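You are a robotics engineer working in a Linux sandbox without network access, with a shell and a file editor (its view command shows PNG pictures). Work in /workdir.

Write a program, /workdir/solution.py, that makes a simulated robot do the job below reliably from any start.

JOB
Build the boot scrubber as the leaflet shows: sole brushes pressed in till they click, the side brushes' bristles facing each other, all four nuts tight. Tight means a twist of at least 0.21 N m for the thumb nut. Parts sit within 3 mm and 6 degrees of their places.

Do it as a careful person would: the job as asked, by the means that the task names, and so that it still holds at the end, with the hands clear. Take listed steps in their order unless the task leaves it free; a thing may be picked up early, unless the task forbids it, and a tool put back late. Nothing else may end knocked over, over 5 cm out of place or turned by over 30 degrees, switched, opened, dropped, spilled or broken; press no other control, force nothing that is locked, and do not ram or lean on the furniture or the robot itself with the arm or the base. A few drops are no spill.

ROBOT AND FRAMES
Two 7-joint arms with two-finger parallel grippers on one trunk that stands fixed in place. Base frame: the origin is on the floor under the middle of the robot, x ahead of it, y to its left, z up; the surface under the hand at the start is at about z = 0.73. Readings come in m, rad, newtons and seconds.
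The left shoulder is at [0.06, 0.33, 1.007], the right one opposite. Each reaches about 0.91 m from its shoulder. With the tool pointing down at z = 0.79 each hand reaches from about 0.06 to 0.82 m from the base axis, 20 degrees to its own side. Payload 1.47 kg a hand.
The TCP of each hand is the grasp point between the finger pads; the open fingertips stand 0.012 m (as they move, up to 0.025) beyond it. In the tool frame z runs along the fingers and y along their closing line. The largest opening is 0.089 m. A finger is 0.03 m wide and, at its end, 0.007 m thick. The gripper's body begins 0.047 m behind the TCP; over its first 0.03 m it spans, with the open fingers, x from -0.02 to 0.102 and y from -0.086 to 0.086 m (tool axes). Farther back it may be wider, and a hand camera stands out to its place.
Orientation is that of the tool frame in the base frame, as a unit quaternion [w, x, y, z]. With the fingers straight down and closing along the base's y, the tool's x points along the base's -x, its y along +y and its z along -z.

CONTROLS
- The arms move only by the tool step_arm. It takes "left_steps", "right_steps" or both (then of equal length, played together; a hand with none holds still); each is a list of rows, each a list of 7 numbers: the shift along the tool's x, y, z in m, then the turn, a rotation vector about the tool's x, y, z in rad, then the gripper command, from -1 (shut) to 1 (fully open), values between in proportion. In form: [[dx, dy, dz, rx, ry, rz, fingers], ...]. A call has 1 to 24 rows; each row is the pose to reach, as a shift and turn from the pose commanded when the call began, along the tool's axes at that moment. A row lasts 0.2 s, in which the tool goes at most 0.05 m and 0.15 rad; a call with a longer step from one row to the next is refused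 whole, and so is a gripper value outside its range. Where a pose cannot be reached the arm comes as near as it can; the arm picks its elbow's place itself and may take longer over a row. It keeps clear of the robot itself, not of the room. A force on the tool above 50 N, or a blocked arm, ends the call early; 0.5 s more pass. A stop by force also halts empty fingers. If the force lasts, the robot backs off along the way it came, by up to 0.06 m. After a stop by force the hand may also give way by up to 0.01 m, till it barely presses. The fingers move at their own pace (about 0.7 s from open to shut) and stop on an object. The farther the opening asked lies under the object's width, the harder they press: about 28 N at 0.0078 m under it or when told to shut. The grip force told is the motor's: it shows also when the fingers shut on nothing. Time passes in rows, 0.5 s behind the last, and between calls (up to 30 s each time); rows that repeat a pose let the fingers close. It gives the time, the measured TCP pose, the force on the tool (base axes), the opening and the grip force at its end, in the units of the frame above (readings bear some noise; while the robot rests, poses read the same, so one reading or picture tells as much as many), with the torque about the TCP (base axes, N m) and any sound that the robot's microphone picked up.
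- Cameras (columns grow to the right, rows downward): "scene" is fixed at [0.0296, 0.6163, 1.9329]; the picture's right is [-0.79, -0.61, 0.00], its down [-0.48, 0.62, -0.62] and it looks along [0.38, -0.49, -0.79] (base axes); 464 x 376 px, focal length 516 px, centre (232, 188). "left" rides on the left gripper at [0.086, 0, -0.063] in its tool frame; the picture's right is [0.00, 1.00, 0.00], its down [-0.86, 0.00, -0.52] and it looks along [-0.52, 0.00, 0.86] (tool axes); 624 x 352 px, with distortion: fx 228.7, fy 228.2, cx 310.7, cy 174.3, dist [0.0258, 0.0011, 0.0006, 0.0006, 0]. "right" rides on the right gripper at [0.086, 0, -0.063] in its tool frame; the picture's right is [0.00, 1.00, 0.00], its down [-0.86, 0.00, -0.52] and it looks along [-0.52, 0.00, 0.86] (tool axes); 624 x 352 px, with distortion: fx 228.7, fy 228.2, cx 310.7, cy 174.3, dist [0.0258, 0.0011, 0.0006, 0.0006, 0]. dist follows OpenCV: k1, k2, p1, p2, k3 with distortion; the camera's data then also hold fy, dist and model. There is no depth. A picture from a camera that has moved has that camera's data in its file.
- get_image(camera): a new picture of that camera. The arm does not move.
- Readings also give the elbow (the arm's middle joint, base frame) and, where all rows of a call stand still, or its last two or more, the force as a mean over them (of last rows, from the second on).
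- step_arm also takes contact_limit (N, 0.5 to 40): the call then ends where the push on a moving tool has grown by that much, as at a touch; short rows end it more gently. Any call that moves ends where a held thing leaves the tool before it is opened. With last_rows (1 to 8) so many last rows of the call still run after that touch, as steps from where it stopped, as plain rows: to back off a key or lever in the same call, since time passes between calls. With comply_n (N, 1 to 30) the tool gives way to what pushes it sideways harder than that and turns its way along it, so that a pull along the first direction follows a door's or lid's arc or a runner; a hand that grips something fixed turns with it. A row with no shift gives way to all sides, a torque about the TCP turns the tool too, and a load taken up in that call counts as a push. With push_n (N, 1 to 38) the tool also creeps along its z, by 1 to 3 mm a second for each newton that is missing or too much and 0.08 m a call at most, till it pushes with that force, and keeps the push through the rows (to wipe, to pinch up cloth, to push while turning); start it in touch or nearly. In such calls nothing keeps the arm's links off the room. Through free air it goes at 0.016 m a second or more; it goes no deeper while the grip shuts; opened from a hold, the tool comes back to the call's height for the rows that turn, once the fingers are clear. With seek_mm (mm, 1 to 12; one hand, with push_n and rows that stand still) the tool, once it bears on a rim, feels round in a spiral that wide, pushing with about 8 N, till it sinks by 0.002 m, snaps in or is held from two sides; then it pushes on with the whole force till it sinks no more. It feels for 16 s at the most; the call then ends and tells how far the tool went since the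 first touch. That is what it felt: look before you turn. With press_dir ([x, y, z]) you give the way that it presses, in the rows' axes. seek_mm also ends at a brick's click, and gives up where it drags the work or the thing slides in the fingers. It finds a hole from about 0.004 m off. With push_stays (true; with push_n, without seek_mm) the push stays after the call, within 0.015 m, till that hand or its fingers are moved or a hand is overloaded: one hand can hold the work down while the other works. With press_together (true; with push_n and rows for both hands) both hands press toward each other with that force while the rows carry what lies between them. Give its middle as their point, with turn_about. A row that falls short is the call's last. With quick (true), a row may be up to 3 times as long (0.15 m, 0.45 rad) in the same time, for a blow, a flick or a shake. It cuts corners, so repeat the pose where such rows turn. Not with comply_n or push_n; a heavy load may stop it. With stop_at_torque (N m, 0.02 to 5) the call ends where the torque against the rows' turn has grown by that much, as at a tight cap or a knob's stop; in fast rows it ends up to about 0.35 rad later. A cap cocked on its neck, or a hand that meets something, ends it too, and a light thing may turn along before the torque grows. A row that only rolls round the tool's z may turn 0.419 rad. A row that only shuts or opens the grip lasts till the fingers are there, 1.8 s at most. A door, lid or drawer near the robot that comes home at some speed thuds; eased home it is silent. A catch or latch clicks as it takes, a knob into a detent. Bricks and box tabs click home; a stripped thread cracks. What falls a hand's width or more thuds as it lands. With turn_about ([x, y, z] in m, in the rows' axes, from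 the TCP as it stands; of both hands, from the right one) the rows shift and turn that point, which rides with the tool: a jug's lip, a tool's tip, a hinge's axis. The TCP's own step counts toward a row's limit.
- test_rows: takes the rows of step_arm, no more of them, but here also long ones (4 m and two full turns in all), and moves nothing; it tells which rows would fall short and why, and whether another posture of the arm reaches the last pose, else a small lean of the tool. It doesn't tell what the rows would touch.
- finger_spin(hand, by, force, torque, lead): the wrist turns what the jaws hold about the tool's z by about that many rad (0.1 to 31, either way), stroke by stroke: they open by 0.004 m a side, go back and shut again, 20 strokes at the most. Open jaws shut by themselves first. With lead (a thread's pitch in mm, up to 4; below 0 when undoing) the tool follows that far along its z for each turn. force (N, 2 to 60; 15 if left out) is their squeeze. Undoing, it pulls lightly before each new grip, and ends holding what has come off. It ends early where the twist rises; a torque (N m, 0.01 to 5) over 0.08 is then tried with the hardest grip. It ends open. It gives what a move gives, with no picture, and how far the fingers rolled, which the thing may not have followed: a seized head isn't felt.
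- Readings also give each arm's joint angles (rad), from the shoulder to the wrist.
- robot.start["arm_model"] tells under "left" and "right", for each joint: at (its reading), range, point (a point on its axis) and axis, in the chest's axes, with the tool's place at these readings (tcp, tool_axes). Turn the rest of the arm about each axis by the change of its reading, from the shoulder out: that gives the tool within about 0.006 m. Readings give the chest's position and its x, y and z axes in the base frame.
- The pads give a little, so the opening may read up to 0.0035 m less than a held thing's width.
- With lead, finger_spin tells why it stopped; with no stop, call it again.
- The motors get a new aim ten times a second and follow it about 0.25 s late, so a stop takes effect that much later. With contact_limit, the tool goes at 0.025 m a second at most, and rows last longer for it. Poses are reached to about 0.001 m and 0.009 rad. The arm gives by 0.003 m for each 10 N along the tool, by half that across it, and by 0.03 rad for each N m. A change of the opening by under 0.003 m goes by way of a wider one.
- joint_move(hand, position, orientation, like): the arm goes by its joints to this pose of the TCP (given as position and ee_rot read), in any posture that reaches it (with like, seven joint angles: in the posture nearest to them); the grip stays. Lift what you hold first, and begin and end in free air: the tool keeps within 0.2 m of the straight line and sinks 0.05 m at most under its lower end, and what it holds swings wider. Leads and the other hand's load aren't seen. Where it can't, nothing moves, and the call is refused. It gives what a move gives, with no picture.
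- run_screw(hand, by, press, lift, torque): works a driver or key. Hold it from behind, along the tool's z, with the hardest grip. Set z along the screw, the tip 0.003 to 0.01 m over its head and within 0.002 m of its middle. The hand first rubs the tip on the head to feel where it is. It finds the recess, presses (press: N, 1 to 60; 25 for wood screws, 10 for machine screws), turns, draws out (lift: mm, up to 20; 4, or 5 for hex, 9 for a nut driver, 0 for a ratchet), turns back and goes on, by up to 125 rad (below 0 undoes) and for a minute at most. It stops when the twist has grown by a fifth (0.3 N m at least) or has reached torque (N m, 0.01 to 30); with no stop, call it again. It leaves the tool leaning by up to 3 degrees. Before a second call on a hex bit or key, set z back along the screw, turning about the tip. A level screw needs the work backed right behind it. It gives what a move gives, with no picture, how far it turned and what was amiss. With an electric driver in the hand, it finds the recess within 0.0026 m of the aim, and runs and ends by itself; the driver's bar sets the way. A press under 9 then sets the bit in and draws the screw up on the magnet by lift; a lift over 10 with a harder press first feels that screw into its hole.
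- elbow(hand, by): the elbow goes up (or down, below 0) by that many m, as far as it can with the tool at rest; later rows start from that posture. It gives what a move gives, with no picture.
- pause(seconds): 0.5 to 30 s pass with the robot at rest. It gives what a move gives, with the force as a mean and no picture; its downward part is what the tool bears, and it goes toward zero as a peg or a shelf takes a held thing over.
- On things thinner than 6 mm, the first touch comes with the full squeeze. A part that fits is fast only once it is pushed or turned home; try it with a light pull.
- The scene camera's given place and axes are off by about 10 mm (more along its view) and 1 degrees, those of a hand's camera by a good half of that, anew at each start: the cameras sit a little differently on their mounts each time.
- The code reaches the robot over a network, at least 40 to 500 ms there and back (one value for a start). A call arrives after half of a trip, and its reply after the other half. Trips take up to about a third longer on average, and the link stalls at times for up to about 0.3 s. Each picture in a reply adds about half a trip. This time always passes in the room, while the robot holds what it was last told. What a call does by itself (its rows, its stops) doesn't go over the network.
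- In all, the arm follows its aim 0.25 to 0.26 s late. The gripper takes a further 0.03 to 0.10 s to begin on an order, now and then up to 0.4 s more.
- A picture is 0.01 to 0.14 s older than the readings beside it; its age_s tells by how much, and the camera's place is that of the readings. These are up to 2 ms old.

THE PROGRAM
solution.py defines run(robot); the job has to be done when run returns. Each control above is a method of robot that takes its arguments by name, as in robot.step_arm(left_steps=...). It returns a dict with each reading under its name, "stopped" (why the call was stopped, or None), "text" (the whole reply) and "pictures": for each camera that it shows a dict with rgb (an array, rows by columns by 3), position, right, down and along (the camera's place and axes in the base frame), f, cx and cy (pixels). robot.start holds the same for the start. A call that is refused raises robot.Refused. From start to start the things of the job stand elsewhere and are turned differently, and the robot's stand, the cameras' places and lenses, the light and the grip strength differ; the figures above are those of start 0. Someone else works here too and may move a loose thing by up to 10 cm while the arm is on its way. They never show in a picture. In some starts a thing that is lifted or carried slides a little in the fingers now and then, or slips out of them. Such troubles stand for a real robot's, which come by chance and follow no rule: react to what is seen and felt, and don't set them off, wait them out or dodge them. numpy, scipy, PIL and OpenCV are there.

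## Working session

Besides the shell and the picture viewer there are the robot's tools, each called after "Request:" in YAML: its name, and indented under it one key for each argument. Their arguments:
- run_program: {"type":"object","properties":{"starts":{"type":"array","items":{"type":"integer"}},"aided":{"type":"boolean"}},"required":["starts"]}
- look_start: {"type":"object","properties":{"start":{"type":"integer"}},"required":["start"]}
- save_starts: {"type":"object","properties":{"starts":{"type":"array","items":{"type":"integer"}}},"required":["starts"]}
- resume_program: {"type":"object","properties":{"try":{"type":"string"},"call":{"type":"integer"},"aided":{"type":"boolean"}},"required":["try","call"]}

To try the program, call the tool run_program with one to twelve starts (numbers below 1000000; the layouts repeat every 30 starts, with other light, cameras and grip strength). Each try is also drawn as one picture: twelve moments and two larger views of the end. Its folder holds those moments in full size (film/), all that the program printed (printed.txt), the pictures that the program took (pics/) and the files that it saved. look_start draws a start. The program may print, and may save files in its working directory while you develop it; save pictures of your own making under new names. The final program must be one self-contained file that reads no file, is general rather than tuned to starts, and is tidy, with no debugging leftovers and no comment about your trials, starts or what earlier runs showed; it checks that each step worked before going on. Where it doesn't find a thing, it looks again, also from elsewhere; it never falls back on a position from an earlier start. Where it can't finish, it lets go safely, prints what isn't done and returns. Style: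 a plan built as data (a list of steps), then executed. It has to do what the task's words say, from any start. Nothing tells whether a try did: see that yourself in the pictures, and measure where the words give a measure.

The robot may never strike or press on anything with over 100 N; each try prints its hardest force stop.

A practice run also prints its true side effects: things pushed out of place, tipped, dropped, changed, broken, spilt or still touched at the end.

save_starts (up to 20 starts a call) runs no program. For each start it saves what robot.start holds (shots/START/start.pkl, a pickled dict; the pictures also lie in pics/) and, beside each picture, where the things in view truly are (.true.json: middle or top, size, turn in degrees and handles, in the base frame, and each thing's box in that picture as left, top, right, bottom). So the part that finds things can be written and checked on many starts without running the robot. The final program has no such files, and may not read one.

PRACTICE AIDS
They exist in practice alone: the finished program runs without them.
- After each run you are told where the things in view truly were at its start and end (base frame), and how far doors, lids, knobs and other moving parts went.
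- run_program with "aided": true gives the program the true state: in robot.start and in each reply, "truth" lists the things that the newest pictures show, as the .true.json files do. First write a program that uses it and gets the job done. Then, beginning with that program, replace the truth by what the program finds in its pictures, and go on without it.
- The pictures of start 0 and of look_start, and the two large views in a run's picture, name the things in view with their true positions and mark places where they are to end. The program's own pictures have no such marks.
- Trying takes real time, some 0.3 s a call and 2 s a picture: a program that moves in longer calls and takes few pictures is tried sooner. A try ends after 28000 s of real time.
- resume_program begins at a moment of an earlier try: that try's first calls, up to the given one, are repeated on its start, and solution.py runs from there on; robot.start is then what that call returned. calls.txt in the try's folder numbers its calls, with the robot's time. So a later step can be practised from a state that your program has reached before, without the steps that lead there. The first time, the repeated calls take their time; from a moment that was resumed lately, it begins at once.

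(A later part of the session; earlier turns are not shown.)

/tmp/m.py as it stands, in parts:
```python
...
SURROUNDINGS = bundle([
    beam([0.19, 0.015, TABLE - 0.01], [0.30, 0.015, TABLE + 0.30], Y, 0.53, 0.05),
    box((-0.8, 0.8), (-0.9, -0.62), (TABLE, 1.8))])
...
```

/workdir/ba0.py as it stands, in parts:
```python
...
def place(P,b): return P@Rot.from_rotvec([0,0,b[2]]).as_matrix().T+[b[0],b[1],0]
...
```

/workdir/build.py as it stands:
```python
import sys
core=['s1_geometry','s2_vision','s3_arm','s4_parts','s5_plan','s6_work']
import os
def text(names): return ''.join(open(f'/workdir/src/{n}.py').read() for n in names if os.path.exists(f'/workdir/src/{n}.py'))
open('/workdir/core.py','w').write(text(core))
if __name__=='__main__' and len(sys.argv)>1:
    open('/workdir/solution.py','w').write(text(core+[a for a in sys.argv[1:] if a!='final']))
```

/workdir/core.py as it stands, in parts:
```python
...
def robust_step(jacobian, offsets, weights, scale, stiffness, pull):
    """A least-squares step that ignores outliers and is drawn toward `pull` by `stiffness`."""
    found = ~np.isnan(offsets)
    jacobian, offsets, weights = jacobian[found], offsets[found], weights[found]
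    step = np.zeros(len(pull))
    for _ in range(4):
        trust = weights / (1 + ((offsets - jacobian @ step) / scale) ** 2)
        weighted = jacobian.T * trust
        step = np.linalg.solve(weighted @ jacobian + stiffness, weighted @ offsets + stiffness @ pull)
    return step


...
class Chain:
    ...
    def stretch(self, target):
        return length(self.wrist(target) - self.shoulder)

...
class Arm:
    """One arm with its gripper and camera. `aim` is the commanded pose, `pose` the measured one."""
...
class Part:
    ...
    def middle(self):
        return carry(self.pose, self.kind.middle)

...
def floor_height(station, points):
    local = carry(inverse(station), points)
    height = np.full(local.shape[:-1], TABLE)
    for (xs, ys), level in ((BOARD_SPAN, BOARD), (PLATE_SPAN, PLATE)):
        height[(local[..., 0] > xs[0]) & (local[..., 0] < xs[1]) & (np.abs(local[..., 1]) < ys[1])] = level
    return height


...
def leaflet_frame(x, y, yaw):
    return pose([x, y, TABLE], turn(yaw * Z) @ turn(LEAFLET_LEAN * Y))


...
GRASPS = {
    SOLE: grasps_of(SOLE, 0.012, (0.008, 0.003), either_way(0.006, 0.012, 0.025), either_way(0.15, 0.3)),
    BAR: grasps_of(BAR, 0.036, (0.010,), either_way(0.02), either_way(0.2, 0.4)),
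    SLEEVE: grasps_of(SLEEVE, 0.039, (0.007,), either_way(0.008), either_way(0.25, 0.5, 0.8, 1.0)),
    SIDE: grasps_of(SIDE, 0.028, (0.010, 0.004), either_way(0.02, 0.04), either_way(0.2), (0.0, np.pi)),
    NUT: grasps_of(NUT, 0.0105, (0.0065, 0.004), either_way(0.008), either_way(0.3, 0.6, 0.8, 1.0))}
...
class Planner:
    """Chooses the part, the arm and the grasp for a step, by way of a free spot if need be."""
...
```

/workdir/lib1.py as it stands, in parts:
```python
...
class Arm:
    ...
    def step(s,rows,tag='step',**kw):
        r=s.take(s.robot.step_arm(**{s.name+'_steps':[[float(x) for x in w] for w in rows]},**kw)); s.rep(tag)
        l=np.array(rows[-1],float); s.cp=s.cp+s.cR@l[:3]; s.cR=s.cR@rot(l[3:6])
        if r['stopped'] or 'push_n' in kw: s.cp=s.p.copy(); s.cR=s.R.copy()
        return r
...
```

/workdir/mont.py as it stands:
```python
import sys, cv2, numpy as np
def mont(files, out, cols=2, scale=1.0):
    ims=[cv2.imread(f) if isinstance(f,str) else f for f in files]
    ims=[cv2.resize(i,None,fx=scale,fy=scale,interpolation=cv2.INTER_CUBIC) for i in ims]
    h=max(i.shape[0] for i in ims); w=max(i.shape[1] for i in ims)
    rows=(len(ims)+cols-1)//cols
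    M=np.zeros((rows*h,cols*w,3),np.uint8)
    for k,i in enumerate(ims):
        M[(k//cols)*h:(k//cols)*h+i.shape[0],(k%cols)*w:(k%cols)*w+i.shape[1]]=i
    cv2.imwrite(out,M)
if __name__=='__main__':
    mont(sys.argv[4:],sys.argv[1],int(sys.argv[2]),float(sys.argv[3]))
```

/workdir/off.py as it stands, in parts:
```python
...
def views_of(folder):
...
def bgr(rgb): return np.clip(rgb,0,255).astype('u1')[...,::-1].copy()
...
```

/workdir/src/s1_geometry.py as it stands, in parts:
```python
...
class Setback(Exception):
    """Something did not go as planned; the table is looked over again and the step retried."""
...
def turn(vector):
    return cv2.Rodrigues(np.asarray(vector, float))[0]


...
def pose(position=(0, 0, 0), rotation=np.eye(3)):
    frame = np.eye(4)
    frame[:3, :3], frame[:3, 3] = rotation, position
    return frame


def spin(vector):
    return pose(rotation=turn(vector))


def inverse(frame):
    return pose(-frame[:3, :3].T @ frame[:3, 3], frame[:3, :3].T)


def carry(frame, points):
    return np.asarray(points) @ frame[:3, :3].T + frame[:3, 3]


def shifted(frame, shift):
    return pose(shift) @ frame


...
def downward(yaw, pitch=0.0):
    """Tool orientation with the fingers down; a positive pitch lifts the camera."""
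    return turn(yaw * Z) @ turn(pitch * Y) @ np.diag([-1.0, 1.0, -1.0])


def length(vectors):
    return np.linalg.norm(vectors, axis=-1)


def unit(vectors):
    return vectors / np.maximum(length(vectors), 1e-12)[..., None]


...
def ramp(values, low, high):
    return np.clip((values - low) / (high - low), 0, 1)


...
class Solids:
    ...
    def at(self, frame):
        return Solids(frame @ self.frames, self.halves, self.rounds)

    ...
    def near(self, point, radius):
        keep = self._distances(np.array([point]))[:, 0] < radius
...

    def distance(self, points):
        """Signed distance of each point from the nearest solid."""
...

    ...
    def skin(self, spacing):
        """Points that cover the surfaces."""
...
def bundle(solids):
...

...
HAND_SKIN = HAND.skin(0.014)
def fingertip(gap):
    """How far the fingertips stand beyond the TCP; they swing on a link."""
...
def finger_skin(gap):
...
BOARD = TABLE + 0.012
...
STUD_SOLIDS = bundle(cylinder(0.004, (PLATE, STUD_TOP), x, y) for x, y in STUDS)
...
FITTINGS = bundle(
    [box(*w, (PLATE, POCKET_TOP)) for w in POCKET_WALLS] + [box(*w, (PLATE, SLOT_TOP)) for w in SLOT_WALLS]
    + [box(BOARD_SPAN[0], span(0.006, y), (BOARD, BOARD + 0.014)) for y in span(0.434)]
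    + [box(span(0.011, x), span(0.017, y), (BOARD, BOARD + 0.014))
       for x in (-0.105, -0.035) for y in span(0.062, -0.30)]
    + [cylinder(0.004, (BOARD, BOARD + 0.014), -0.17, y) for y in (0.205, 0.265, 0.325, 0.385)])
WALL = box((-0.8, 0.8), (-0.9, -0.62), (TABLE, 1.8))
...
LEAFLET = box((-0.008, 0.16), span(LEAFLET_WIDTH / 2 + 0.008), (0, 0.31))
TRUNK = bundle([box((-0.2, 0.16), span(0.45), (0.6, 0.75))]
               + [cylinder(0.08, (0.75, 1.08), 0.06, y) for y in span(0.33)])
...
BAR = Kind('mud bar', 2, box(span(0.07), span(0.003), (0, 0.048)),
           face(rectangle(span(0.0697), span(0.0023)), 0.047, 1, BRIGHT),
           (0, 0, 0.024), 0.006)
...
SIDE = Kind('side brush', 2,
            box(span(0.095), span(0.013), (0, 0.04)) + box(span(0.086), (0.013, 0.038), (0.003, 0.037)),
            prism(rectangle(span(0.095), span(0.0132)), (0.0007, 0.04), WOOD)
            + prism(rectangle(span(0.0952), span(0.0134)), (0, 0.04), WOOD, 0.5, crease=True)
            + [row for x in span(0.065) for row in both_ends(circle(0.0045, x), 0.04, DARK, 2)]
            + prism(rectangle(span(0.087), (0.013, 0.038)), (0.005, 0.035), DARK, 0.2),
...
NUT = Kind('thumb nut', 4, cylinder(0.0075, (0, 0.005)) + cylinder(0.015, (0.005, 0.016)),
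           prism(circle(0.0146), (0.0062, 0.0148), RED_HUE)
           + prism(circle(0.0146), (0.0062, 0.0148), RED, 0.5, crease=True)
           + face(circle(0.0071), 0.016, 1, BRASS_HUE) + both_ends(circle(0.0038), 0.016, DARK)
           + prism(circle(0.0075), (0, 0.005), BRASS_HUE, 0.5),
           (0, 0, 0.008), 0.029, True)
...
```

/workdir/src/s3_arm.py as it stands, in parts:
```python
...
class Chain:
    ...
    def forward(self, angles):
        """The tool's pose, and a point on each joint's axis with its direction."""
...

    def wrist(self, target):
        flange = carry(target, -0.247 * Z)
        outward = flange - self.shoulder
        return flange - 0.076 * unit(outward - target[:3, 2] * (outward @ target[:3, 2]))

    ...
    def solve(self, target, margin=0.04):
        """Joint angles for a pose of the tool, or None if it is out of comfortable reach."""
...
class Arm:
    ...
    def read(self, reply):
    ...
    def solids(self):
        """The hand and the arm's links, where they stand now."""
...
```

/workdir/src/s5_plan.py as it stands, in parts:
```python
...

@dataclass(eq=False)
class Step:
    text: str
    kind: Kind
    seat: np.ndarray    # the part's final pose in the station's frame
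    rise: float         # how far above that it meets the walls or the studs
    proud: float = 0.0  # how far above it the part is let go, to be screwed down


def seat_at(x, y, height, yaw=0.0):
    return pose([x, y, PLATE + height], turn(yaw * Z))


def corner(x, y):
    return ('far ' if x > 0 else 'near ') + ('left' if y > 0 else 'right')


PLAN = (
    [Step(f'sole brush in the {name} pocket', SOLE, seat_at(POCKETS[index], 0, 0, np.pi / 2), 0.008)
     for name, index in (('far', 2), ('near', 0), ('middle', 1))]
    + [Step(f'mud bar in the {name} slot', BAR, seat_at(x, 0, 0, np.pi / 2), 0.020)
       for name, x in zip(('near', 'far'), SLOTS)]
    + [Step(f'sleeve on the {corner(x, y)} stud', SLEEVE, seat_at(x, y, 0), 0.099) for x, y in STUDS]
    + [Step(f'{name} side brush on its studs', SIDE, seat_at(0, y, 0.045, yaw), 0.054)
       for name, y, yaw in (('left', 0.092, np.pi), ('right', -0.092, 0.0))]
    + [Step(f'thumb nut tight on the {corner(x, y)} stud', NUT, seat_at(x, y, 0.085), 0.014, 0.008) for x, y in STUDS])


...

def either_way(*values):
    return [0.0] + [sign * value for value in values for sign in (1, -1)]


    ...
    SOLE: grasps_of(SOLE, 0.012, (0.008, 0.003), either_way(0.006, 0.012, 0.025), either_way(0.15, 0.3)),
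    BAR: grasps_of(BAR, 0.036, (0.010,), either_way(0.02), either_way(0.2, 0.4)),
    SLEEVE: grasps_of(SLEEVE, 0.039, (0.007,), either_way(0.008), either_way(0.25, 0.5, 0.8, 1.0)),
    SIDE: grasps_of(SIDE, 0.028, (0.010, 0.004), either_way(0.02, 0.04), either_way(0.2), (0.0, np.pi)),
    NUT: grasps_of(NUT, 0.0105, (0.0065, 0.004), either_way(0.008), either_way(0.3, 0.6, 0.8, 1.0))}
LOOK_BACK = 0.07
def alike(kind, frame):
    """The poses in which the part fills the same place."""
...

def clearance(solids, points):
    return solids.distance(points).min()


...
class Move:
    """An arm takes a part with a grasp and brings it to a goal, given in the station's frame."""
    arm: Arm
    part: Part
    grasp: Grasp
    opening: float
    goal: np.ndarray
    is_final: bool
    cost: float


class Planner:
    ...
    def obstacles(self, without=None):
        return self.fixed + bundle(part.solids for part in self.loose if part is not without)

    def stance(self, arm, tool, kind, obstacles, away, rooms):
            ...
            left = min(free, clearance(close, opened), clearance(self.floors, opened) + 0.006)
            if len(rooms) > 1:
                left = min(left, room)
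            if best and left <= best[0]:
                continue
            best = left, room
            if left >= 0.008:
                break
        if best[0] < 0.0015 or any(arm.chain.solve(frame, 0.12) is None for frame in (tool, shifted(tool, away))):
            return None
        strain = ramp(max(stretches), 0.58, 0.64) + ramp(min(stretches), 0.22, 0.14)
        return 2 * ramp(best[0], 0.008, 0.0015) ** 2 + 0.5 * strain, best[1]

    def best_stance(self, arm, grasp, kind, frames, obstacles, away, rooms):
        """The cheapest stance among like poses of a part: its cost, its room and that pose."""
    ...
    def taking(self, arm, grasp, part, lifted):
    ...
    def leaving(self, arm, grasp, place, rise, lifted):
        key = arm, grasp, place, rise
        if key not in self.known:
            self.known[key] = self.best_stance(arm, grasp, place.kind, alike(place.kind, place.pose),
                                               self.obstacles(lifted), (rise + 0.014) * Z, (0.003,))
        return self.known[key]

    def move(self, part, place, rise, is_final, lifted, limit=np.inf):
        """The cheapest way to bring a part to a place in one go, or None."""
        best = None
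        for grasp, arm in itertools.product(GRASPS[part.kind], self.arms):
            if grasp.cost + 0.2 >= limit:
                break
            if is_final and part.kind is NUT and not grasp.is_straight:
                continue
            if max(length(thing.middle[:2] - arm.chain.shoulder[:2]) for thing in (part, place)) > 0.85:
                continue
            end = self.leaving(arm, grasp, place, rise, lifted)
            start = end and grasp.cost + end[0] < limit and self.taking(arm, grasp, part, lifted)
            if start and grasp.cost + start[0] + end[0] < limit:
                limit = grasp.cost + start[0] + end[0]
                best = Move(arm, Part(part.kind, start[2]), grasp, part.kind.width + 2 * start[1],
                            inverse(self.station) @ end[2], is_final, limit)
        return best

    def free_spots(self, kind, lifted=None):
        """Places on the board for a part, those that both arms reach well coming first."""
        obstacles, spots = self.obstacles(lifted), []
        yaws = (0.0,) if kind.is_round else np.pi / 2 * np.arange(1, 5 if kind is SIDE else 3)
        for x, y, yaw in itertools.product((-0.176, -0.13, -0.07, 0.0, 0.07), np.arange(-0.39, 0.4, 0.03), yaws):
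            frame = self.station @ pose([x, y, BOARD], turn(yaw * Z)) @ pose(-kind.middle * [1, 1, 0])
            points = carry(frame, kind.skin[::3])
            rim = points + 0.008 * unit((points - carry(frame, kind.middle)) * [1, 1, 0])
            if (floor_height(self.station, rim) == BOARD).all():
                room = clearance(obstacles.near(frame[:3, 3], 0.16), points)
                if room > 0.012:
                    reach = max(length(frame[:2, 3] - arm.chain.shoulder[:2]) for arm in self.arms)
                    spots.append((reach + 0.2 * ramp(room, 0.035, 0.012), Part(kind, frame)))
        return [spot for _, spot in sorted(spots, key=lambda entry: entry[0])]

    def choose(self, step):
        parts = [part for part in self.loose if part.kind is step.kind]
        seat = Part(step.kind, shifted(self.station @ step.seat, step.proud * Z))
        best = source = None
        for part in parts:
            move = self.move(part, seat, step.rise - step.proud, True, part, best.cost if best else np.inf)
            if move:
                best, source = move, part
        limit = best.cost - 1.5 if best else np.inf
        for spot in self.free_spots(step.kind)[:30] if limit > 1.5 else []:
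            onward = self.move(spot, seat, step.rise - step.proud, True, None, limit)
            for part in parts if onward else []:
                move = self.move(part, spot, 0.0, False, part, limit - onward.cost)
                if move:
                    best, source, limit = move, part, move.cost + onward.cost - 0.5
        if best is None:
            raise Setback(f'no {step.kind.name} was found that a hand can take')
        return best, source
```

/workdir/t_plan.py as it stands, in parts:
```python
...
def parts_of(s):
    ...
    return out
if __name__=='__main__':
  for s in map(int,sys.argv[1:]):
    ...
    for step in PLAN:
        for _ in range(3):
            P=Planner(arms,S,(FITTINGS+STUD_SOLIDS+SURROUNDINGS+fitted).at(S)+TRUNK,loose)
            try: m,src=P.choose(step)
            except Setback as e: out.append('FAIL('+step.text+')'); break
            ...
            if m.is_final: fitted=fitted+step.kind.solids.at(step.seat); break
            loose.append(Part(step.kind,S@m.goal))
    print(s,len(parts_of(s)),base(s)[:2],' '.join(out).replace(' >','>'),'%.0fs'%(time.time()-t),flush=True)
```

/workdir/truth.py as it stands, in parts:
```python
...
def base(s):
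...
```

```bash
cd /workdir; python - <<'E'
p='src/s5_plan.py'; s=open(p).read()
a=s.index('@dataclass(eq=False)\nclass Grasp'); b=s.index('def either_way')
s=s[:a]+'''@dataclass(eq=False)
class Grasp:
    tool: np.ndarray  # in the part's frame
    rest: np.ndarray  # how the part leans when it is set down; it then rights itself
    cost: float
    is_straight: bool


STEEPEST = 1.0


def grasps_of(kind, height, depths, offsets, pitches, yaws=(0.0,)):
    """Ways to pinch a part at some height, the fingertips reaching `depth` past that point."""
    grasps = []
    for depth, offset, pitch, yaw in itertools.product(depths, offsets, pitches, yaws):
        along, aside = (0, offset) if kind.is_round else (offset, 0)
        tool = (pose([along, kind.middle[1], height], downward(yaw, pitch))
                @ pose([aside, 0, depth - fingertip(kind.width)]))
        rest = spin((np.clip(pitch, -STEEPEST, STEEPEST) - pitch) * Y)
        rest = shifted(rest, -carry(rest, kind.skin)[:, 2].min() * Z)
        cost = 100 * (depths[0] - depth) + (60 if kind.is_round else 20) * abs(offset) + 2 * abs(pitch)
        if kind.solids.distance(carry(tool, HAND_SKIN)).min() > 0.004:
            grasps.append(Grasp(tool, rest, cost + 0.1 * (pitch < 0), pitch == 0 and aside == 0))
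    return sorted(grasps, key=lambda grasp: grasp.cost)


'''+s[b:]
s=s.replace("either_way(0.3, 0.6, 0.8, 1.0))}","either_way(0.3, 0.6, 0.8, 1.0, 1.25, 1.5))}")
s=s.replace('''        if best[0] < 0.0015 or any(arm.chain.solve(frame, 0.12) is None for frame in (tool, shifted(tool, away))):
            return None
''','''        if best[0] < 0.0015 or clearance(obstacles, body + away) < 0.0035:
            return None
        for frame in (tool, shifted(tool, away)):
            angles = arm.chain.solve(frame, 0.12)
            if angles is None or clearance(self.fixed, arm.chain.forearm(angles)) < 0.05:
                return None
''')
s=s.replace('''            self.known[key] = self.best_stance(arm, grasp, place.kind, alike(place.kind, place.pose),
                                               self.obstacles(lifted), (rise + 0.014) * Z, (0.003,))''','''            frames = [frame @ grasp.rest for frame in alike(place.kind, place.pose)]
            self.known[key] = self.best_stance(arm, grasp, place.kind, frames, self.obstacles(lifted),
                                               (rise + 0.014) * Z, (0.003,))''')
s=s.replace('''            end = self.leaving(arm, grasp, place, rise, lifted)
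            start = end and grasp.cost + end[0] < limit and self.taking(arm, grasp, part, lifted)
            if start and grasp.cost + start[0] + end[0] < limit:''','''            start = self.taking(arm, grasp, part, lifted)
            end = start and grasp.cost + start[0] < limit and self.leaving(arm, grasp, place, rise, lifted)
            if end and grasp.cost + start[0] + end[0] < limit:''')
a=s.index('        for spot in self.free_spots(step.kind)[:30]'); b=s.index('        if best is None:')
s=s[:a]+'''        for spot, part in itertools.product(self.free_spots(step.kind)[:30] if limit > 1.5 else [], parts):
            move = self.move(part, spot, 0.0, False, part, limit)
            onward = move and self.move(spot, seat, step.rise - step.proud, True, None, limit - move.cost)
            if onward:
                best, source, limit = move, part, move.cost + onward.cost - 0.5
'''+s[b:]
open(p,'w').write(s)
p='src/s3_arm.py'; s=open(p).read()
s=s.replace('''    def wrist(self, target):''','''    def forearm(self, angles):
        """Points along the lower half of the forearm."""
        _, joints, _ = self.forward(angles)
        return np.linspace(joints[3], joints[5], 9)[4:]

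    def wrist(self, target):''')
open(p,'w').write(s)
p='t_plan.py'; s=open(p).read()
s=s.replace("(FITTINGS+STUD_SOLIDS+SURROUNDINGS+fitted).at(S)","(FITTINGS+STUD_SOLIDS+WALL+LEAFLET.at(leaflet_frame(*LF.get(s,(.2,0.02,0))))+fitted).at(S)")
s=s.replace("if __name__","LF={0:(.194,.04,-.06),1:(.202,.024,-.12),2:(.21,0,-.06),3:(.202,.04,-.12),4:(.186,-.04,-.06),5:(.218,.04,-.03),6:(.218,.04,-.12),7:(.202,.016,.15),8:(.21,.016,.15),9:(.218,.016,.18),10:(.218,0,.18),11:(.202,.024,-.09)}\nif __name__")
s=s.replace("loose.append(Part(step.kind,S@m.goal))","loose.append(Part(step.kind,S@m.goal@inverse(m.grasp.rest)))")
open(p,'w').write(s)
E
python -c "import build"; (python t_plan.py $(seq 4 16) > /tmp/p1.out 2>&1 &); timeout 500 python t_plan.py $(seq 17 29) > /tmp/p2.out 2>&1; cat /tmp/p1.out /tmp/p2.out
```

```text
4 15 [ 0.465 -0.055] soL0.6 soL0.6 soL0.1 muR0.2 muR0.2 slL1.1 slL1.1 slR1.1 slR1.1 siR0.2 siR0.2 thL0.0 thL0.0 thR0.4 FAIL(thumb nut tight on the near right stud) 28s
5 15 [ 0.465 -0.105] soL0.6 soL0.6 soL0.5 muR0.2 muR0.2 slL1.1 slR1.1 slR1.2 slL1.1 siR0.2 siR0.2 thL0.1 thL0.0 thL0.3>R0.0 thR1.0>L0.0 34s
6 15 [ 0.465 -0.105] soL0.6 soL0.6 soL0.2 muR0.2 FAIL(mud bar in the far slot) slL1.1 slR1.1 slR1.2 slL1.1 siR0.2 FAIL(right side brush on its studs) thL0.0 thL0.1 thR0.0 thR1.0>L0.0 33s
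7 15 [0.565 0.045] soL0.6 soL0.6 soL0.1 muR0.2 muR1.0 slL1.1 slR1.1 slR1.1 slL1.1 siR0.5 siR0.6 thL0.0 thL0.0 thR0.0 thR0.0 23s
8 15 [ 0.565 -0.155] soR0.6 soL0.6 soR0.2 muR0.2 muR0.2 slR1.1 slR1.1 slR1.1 slR1.1 siR0.2 siR0.6 thR0.0 thR0.0 thR0.0 thR0.6>R0.0 21s
9 15 [ 0.565 -0.155] soR0.6 soL0.6 soL0.4 muR0.2 muR0.2 slR1.1 slR1.1 slR1.1 slR1.1 siR0.2 siR0.4 thR0.0 thR0.0 thR0.0 thL0.5>R0.0 21s
10 15 [0.465 0.045] soL0.6 soL0.6 soR0.2 muR0.2 muR0.2 slL1.1 slL1.1 slR1.1 slL1.3 siR0.2 siR0.2 thR0.3 thR0.2 thL0.9 thL2.7>L0.0 26s
11 15 [ 0.465 -0.055] soL0.6 soL0.6 soL0.1 muR0.2 muR0.2 slL1.1 slL1.1 slL1.1 slL1.2 siR0.3 siL0.3 thR0.0 thR0.0 thR0.2 thR0.6 24s
12 15 [ 0.565 -0.055] soR0.6 soL0.6 soL0.1 muR0.2 muR0.4 slR1.1 slL1.1 slR1.3 slL1.1 siR0.2 siR0.4 thL0.0 thR0.0 thR0.0 thR1.7 33s
13 15 [ 0.465 -0.005] soL0.6 soL0.6 soL0.1 muR0.2 muR0.2 slR1.1 slL1.1 slR1.1 slL1.2 siR0.3 siR0.2 thL0.0 thL0.0 thL0.0 thR0.2 28s
14 15 [ 0.465 -0.055] soL0.6 soL0.7 soL1.1 muR0.2 muR0.2 slR1.1 slL1.1 slL1.1 slL1.1 siR0.2 siR0.2 thL0.0 thL0.2 thR0.2 thR1.2 36s
15 15 [ 0.515 -0.055] soL0.6 soL0.6 soL0.1 muR0.2 muR0.2 slL1.1 slL1.1 slR1.1 slL1.1 siR0.2 siR0.3 thR0.0 thR0.0 thR0.0 thL0.0 24s
17 15 [ 0.515 -0.005] soL0.6 soL0.7 soL0.2 muR0.2 muR0.2 slL1.1 slR1.1 slR1.1 slL1.1 siR0.2 siR0.2 thR0.2 thR0.8 thL1.1>R0.0 thL0.7>L0.0 28s
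18 15 [ 0.515 -0.105] soL0.6 soL0.6 soL0.1 muR0.2 muR0.2 slL1.1 slL1.1 slR1.1 slR1.1 siR0.2 siR0.2 thL0.2 thR0.0 thR0.0 thR2.4>L0.1 22s
19 15 [ 0.515 -0.105] soL0.6 soL0.6 soL0.1 muR0.2 muR0.2 slR1.1 slL1.1 slR1.1 slL1.1 siR0.2 siR0.2 thR0.0 thR0.0 thR0.1 thR0.0 22s
20 15 [0.565 0.045] soL0.6 soL0.6 soL0.1 muR0.2 muR1.0 slL1.1 slR1.1 slL1.1 slR1.1 siR0.5 siR0.6 thL0.0 thL0.1 thR0.0 thL0.1 20s
21 15 [ 0.465 -0.005] soL0.6 soL0.6 soL0.0 muR0.2 muR0.2 slL1.1 slL1.1 slL1.1 slL1.1 siR0.2 siR0.3 thR0.0 thL0.0 thR0.4 thR1.8>L0.0 25s
22 15 [0.515 0.095] soL0.6 soL0.6 soL0.1 muL0.2 muL0.4 slL1.1 slL1.1 slL1.2 slL1.2 siR0.5 siR0.2 thL0.0 thL0.0 thL0.2 thR0.5>L0.0 36s
23 15 [ 0.515 -0.005] soL0.6 soL0.6 soL1.5 muR0.2 muR0.5 slL1.1 slL1.1 slL1.1 slL1.2 siR0.2 siR0.2 thL0.0 thL0.1 thR0.3 thR2.4>L0.0 28s
24 15 [ 0.515 -0.005] soL0.6 soL0.6 soL0.1 muR0.2 muR0.2 slL1.1 slR1.1 slL1.1 slR1.1 siR0.2 siR0.2 thL0.0 thL0.1 thR0.0 thR0.0 19s
25 15 [ 0.615 -0.005] soL0.8 soL0.6 soL0.1 muR0.2 muR1.4 slL1.2 slR1.1 slR1.3 slL1.2 siR0.9 siR0.2 thL0.5 thR0.0 thL0.3>R0.2 thR0.5>L0.1 25s
26 15 [ 0.515 -0.055] soL0.6 soL0.6 soL0.1 muR0.2 muR0.2 slL1.1 slL1.1 slR1.1 slL1.7 siR0.2 siR0.2 thR0.0 thR0.1 thR0.2 thR1.2 23s
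27 15 [0.465 0.045] soL0.6 soL0.6 soL0.1 muR0.2 muR0.2 slR1.1 slL1.1 slL1.1 slL1.1 siR0.2 siR0.3 thL0.0 thL0.0 thR0.5>L0.0 thL3.2>L0.0 30s
28 15 [ 0.515 -0.055] soL0.6 soL0.6 soL0.1 muR0.2 muR0.2 slL1.1 slL1.1 slR1.1 slL1.2 siR0.2 siR0.2 thL0.0 thR0.0 thL0.3>R0.0 FAIL(thumb nut tight on the near right stud) 32s
29 15 [ 0.515 -0.005] soL0.6 soL0.6 soL0.1 muR0.2 muR0.2 slL1.1 slR1.1 slL1.2 slR1.3 siR0.2 siR0.2 thL0.0 thL0.0 thR1.5>R0.0 thL3.7>L0.0 30s
```

```bash
cd /workdir; cat /tmp/p1.out | tail -1; python - <<'E'
from off import *
arms,vs,log=views_of('runs/008_start6')
ims=[bgr(v.rgb) for v in vs if v.tag=='survey' ][5:]
arms,vs,log=views_of('runs/008_start4')
ims2=[bgr(v.rgb) for v in vs if v.tag=='survey' ][5:]
mont([ims[1],ims[2],ims2[1],ims2[4]],'v/a.png',2,1)
E
```

```text
16 15 [0.565 0.045] soL0.6 soL0.6 soL0.1 muR0.2 muR1.0 slL1.1 slL1.1 slL1.1 slL1.1 siR0.5 siR0.6 thL0.3 thR0.1 thR0.8 thR0.0 20s
```

View /workdir/v/a.png

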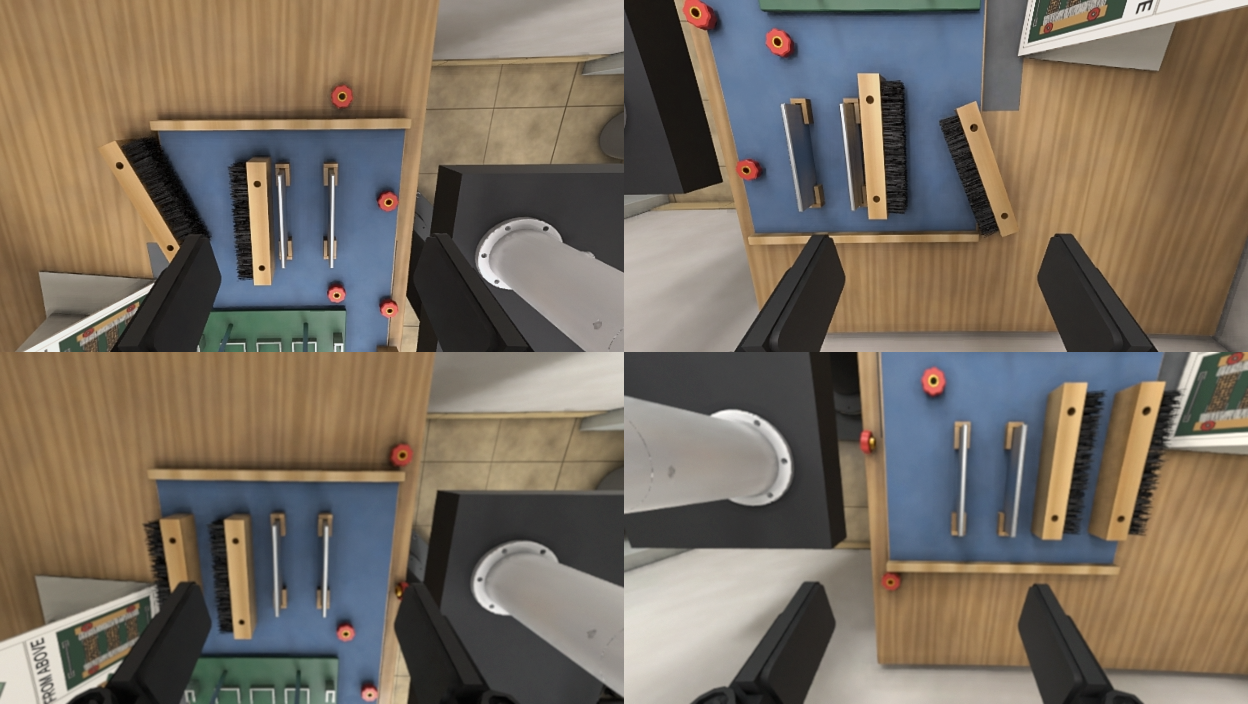

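```bash
cd /workdir; python - <<'E'
p='src/s5_plan.py'; s=open(p).read()
s=s.replace("grasps_of(BAR, 0.036, (0.010,),","grasps_of(BAR, 0.036, (0.010, 0.001),")
s=s.replace("frames = [frame @ grasp.rest for frame in alike(place.kind, place.pose)]","frames = [frame @ grasp.rest if place.tilt < 0.1 else frame for frame in alike(place.kind, place.pose)]")
a=s.index('    def free_spots(')
s=s[:a]+'''    def free_spots(self, kind, attitude=np.eye(3)):
        """Places on the board for a part, those that both arms reach well coming first."""
        obstacles, spots = self.obstacles(), []
        lying = pose(rotation=attitude) @ pose(-kind.middle)
        lying = shifted(lying, -carry(lying, kind.skin)[:, 2].min() * Z)
        yaws = np.pi / 2 * np.arange(4 if kind is SIDE or attitude[2, 2] < 0.5 else 1 if kind.is_round else 2)
        for x, y, yaw in itertools.product((-0.176, -0.13, -0.07, 0.0, 0.07), np.arange(-0.39, 0.4, 0.03), yaws):
            frame = self.station @ pose([x, y, BOARD], turn(yaw * Z)) @ lying
            points = carry(frame, kind.skin[::3])
            rim = points + 0.008 * unit((points - carry(frame, kind.middle)) * [1, 1, 0])
            if (floor_height(self.station, rim) == BOARD).all():
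                room = clearance(obstacles.near(frame[:3, 3], 0.16), points)
                if room > 0.012:
                    reach = [length(frame[:2, 3] - arm.chain.shoulder[:2]) for arm in self.arms]
                    cost = max(reach) + 0.3 * ramp(room, 0.05, 0.012) + 0.3 * ramp(min(reach), 0.33, 0.23)
                    spots.append((cost, Part(kind, frame)))
        return [spot for _, spot in sorted(spots, key=lambda entry: entry[0])[:30]]

    def make_room(self, parts):
        """Shifts one of the parts just as it lies, or else one of their neighbours, to a free spot."""
        def nearness(other):
            return min(clearance(part.solids, carry(other.pose, other.kind.skin)) for part in parts)

        for part in sorted(self.loose, key=nearness)[:len(parts) + 3]:
            on_side = part.kind.is_round and part.tilt > 0.9
            for spot in self.free_spots(part.kind, turn(np.pi / 2 * on_side * Y)):
                move = self.move(part, spot, 0.0, False, part)
                if move:
                    return move
        return None

    def choose(self, step):
        parts = [part for part in self.loose if part.kind is step.kind]
        if not parts:
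            raise Setback(f'no loose {step.kind.name} is in sight')
        seat, rise, best = Part(step.kind, shifted(self.station @ step.seat, step.proud * Z)), step.rise - step.proud, None
        for part in parts:
            best = self.move(part, seat, rise, True, part, best.cost if best else np.inf) or best
        limit = best.cost - 1.5 if best else np.inf
        for spot, part in itertools.product(self.free_spots(step.kind) if limit > 1.5 else [], parts):
            move = self.move(part, spot, 0.0, False, part, limit)
            onward = move and self.move(spot, seat, rise, True, None, limit - move.cost)
            if onward:
                best, limit = move, move.cost + onward.cost - 0.5
        best = best or self.make_room(parts)
        if not best:
            raise Setback(f'no hand can get at a {step.kind.name}')
        return best
'''
s=s.replace('''    arm: Arm
    part: Part
    grasp: Grasp''','''    arm: Arm
    part: Part
    hold: np.ndarray  # the part's pose, among those alike, to which the grasp refers
    grasp: Grasp''')
s=s.replace("best = Move(arm, Part(part.kind, start[2]), grasp,","best = Move(arm, part, start[2], grasp,")
open(p,'w').write(s)
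p='t_plan.py'; s=open(p).read()
s=s.replace("m,src=P.choose(step)","m=P.choose(step); src=m.part").replace("range(3)","range(4)")
s=s.replace("loose.append(Part(step.kind,S@m.goal@inverse(m.grasp.rest)))","g=Part(src.kind,S@m.goal); loose.append(g if g.tilt>1 else Part(src.kind,S@m.goal@inverse(m.grasp.rest)))")
open(p,'w').write(s)
E
python -c "import build"; (python t_plan.py 4 6 > /tmp/p1.out 2>&1 &); timeout 500 python t_plan.py 28 27 > /tmp/p2.out 2>&1; sleep 5; cat /tmp/p1.out /tmp/p2.out
```

```text
4 15 [ 0.465 -0.055] soL0.6 soL0.6 soL0.1 muR0.2 muR0.2 slL1.1 slL1.1 slR1.1 slR1.1 siR0.2 siR0.2 thL0.0 thL0.0 thR0.4 thL3.6>R3.5>L0.0 38s
6 15 [ 0.465 -0.105] soL0.6 soL0.6 soL0.2 muR0.2 muR2.3 slL1.1 slR1.1 slR1.2 slL1.1 siR0.2 siR0.2 thL0.0 thL0.1 thR0.0 thR1.0>L0.0 31s
28 15 [ 0.515 -0.055] soL0.6 soL0.6 soL0.1 muR0.2 muR0.2 slL1.1 slL1.1 slR1.1 slL1.2 siR0.2 siR0.2 thL0.0 thR0.0 thL0.3>R0.0 FAIL(thumb nut tight on the near right stud) 31s
27 15 [0.465 0.045] soL0.6 soL0.6 soL0.1 muR0.2 muR0.2 slR1.1 slL1.1 slL1.1 slL1.1 siR0.2 siR0.3 thL0.0 thL0.0 thR0.5>L0.0 thL3.2>L0.0 33s
```

```bash
cd /workdir; python - <<'E'
from t_plan import *
s=28
class R: start=start(s)
arms=[Arm(R,n) for n in ('left','right')]; S=pose(base(s)); loose=[p for p in parts_of(s) if p.kind is NUT and p.tilt>1]
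P=Planner(arms,S,(FITTINGS+STUD_SOLIDS+WALL).at(S)+TRUNK,loose); p=loose[0]; print(p.middle,arms[1].chain.limits.T)
for g in GRASPS[NUT]:
    for f in alike(NUT,p.pose):
        t=f@g.tool
        if t[2,2]<-.9 and abs(t[2,1])<.1:
            a=arms[1]; q=a.chain.solve(t,-1)
            print(round(g.cost,2),t[:3,3],t[:3,0].round(2),'floor %.4f'%clearance(P.floors,carry(t,finger_skin(.029))),'fix %.4f'%clearance(P.fixed,carry(t,HAND_SKIN)),round(a.chain.stretch(t),3),q if q is None else (q.round(2),round(clearance(P.fixed,a.chain.forearm(q)),3)),P.taking(a,g,p,p) is not None)
E
```

```text
[ 0.285 -0.427  0.744] [[-3.0543 -2.0246 -3.0543 -0.0524 -3.0543 -1.6581 -3.0543]
 [ 3.0543  2.0595  3.0543  3.1591  3.0543  3.1067  3.0543]]
2.5 [ 0.2768 -0.427   0.7612] [-0.95  0.   -0.32] floor 0.0009 fix 0.0301 0.101 None False
2.6 [ 0.2768 -0.427   0.7612] [ 0.95 -0.    0.32] floor 0.0009 fix 0.0301 0.101 None False
2.75 [ 0.276  -0.427   0.7636] [-0.95  0.   -0.32] floor 0.0034 fix 0.0295 0.099 None False
2.85 [ 0.276  -0.427   0.7636] [ 0.95 -0.    0.32] floor 0.0034 fix 0.0295 0.099 None False
2.98 [ 0.2692 -0.427   0.7587] [-0.95  0.   -0.32] floor 0.0023 fix 0.0242 0.095 None False
2.98 [ 0.2844 -0.427   0.7637] [-0.95  0.   -0.32] floor 0.0014 fix 0.0362 0.106 None False
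3.0 [ 0.2812 -0.427   0.7621] [-1.    0.   -0.07] floor 0.0011 fix 0.0523 0.15 (array([-0.41, -0.29,  0.  ,  3.11,  0.11,  0.26,  2.63]), np.float64(0.024)) False
3.08 [ 0.2844 -0.427   0.7637] [ 0.95 -0.    0.32] floor 0.0014 fix 0.0362 0.106 None False
3.08 [ 0.2692 -0.427   0.7587] [ 0.95 -0.    0.32] floor 0.0023 fix 0.0242 0.095 None False
3.1 [ 0.2812 -0.427   0.7621] [ 1.   -0.    0.07] floor 0.0011 fix 0.0546 0.15 (array([-0.41, -0.29,  0.  ,  3.11,  0.11,  0.27, -0.51]), np.float64(0.024)) False
3.23 [ 0.2684 -0.427   0.7611] [-0.95  0.   -0.32] floor 0.0047 fix 0.0236 0.094 None False
3.23 [ 0.2836 -0.427   0.7661] [-0.95  0.   -0.32] floor 0.0038 fix 0.0356 0.105 None False
3.25 [ 0.281  -0.427   0.7646] [-1.    0.   -0.07] floor 0.0013 fix 0.0522 0.149 (array([-0.41, -0.31,  0.  ,  3.11,  0.1 ,  0.28,  2.63]), np.float64(0.023)) False
3.33 [ 0.2836 -0.427   0.7661] [ 0.95 -0.    0.32] floor 0.0038 fix 0.0356 0.105 None False
3.33 [ 0.2684 -0.427   0.7611] [ 0.95 -0.    0.32] floor 0.0047 fix 0.0236 0.094 None False
3.35 [ 0.281  -0.427   0.7646] [ 1.   -0.    0.07] floor 0.0013 fix 0.0571 0.149 (array([-0.41, -0.31,  0.  ,  3.11,  0.1 ,  0.28, -0.51]), np.float64(0.023)) False
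3.48 [ 0.2732 -0.427   0.7615] [-1.    0.   -0.07] floor 0.0063 fix 0.0461 0.142 (array([-0.42, -0.32,  0.  ,  3.13,  0.11,  0.27,  2.61]), np.float64(0.017)) False
3.48 [ 0.2892 -0.427   0.7626] [-1.    0.   -0.07] floor -0.0028 fix 0.0546 0.157 (array([-0.4 , -0.27,  0.  ,  3.08,  0.11,  0.26,  2.64]), np.float64(0.031)) False
3.58 [ 0.2892 -0.427   0.7626] [ 1.   -0.    0.07] floor -0.0028 fix 0.0546 0.157 (array([-0.4 , -0.27,  0.  ,  3.08,  0.11,  0.26, -0.5 ]), np.float64(0.031)) False
3.58 [ 0.2732 -0.427   0.7615] [ 1.   -0.    0.07] floor 0.0063 fix 0.0545 0.142 (array([-0.42, -0.32,  0.  ,  3.13,  0.11,  0.27, -0.53]), np.float64(0.017)) False
3.73 [ 0.2731 -0.427   0.764 ] [-1.    0.   -0.07] floor 0.0088 fix 0.0460 0.142 (array([-0.43, -0.34,  0.  ,  3.13,  0.1 ,  0.29,  2.62]), np.float64(0.015)) False
3.73 [ 0.289  -0.427   0.7651] [-1.    0.   -0.07] floor -0.0003 fix 0.0571 0.157 (array([-0.4 , -0.28,  0.  ,  3.08,  0.1 ,  0.28,  2.65]), np.float64(0.03)) False
3.83 [ 0.289  -0.427   0.7651] [ 1.   -0.    0.07] floor -0.0003 fix 0.0571 0.157 (array([-0.4 , -0.28,  0.  ,  3.08,  0.1 ,  0.28, -0.49]), np.float64(0.03)) False
3.83 [ 0.2731 -0.427   0.764 ] [ 1.   -0.    0.07] floor 0.0088 fix 0.0570 0.142 (array([-0.43, -0.34,  0.  ,  3.13,  0.1 ,  0.29, -0.53]), np.float64(0.015)) False
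```

```bash
cd /workdir; python - <<'E'
p='src/s5_plan.py'; s=open(p).read()
s=s.replace("either_way(0.3, 0.6, 0.8, 1.0, 1.25, 1.5))}","either_way(0.3, 0.6, 0.8, 1.0, 1.25, 1.5, 1.85, 2.3))}")
s=s.replace("""    tool: np.ndarray  # in the part's frame
    rest: np.ndarray  # how the part leans when it is set down; it then rights itself
    cost: float
    is_straight: bool
""","""    tool: np.ndarray  # in the part's frame
    pitch: float
    cost: float
    is_straight: bool
""")
s=s.replace("""STEEPEST = 1.0


""","")
s=s.replace("""        rest = spin((np.clip(pitch, -STEEPEST, STEEPEST) - pitch) * Y)
        rest = shifted(rest, -carry(rest, kind.skin)[:, 2].min() * Z)
""","")
s=s.replace("Grasp(tool, rest, cost","Grasp(tool, pitch, cost")
s=s.replace("""def clearance(solids, points):""","""def set_down(place, grasp):
    \"\"\"The poses in which a part may be let go at a place. A nut may lean, since it rights itself.\"\"\"
    lean = np.clip(grasp.pitch, -1, 1) - grasp.pitch if place.tilt < 0.1 else 0.0
    if abs(lean) > 0.55:
        return []
    leaning = shifted(spin(lean * Y), -carry(spin(lean * Y), place.kind.skin)[:, 2].min() * Z)
    return [frame @ leaning for frame in alike(place.kind, place.pose)]


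def clearance(solids, points):""")
s=s.replace("""            frames = [frame @ grasp.rest if place.tilt < 0.1 else frame for frame in alike(place.kind, place.pose)]
            self.known[key] = self.best_stance(arm, grasp, place.kind, frames, self.obstacles(lifted),""","""            self.known[key] = self.best_stance(arm, grasp, place.kind, set_down(place, grasp), self.obstacles(lifted),""")
s=s.replace("return self.fixed + bundle(part.solids","return self.fixed + TRUNK + bundle(part.solids")
s=s.replace("clearance(self.fixed, arm.chain.forearm(angles)) < 0.05","clearance(self.fixed, arm.chain.forearm(angles)) < 0.06")
s=s.replace("""    goal: np.ndarray
    is_final: bool""","""    place: Part
    goal: np.ndarray  # the part's pose when it is let go
    is_final: bool""")
s=s.replace("""\"\"\"An arm takes a part with a grasp and brings it to a goal, given in the station's frame.\"\"\"""","""\"\"\"An arm takes a part with a grasp and brings it to a place.\"\"\"""")
s=s.replace("""part.kind.width + 2 * start[1],
                            inverse(self.station) @ end[2], is_final, limit)""","""part.kind.width + 2 * start[1],
                            place, end[2], is_final, limit)""")
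open(p,'w').write(s)
p='t_plan.py'; s=open(p).read()
s=s.replace("g=Part(src.kind,S@m.goal); loose.append(g if g.tilt>1 else Part(src.kind,S@m.goal@inverse(m.grasp.rest)))","loose.append(m.place)").replace(".at(S)+TRUNK",".at(S)")
open(p,'w').write(s)
E
python -c "import build"; (python t_plan.py 4 29 > /tmp/p1.out 2>&1 &); timeout 500 python t_plan.py 28 27 > /tmp/p2.out 2>&1; sleep 8; cat /tmp/p1.out /tmp/p2.out
```

```text
4 15 [ 0.465 -0.055] soL0.6 soL0.6 soL0.1 muR0.2 muR0.2 slL1.1 slL1.1 slR1.1 slR1.1 siR0.2 siR0.2 thL0.0 thL0.0 thR0.4 thL3.6>R3.5>L0.0 38s
29 15 [ 0.515 -0.005] soL0.6 soL0.6 soL0.1 muR0.2 muR0.2 slL1.1 slR1.1 slL1.2 slR1.3 siR0.2 siR0.2 thL0.0 thL0.0 thR1.5>R0.0 thL3.7>L0.0 29s
28 15 [ 0.515 -0.055] soL0.6 soL0.6 soL0.1 muR0.2 muR0.2 slL1.1 slL1.1 slR1.1 slL1.2 siR0.2 siR0.2 thL0.0 thR0.0 thR0.3 thR3.8>L3.5>L0.0 41s
27 15 [0.465 0.045] soL0.6 soL0.6 soL0.1 muR0.2 muR0.2 slR1.1 slL1.1 slL1.1 slL1.1 siR0.2 siR0.3 thL0.0 thL0.0 thR0.5>L0.0 thL3.2>L0.0 32s
```

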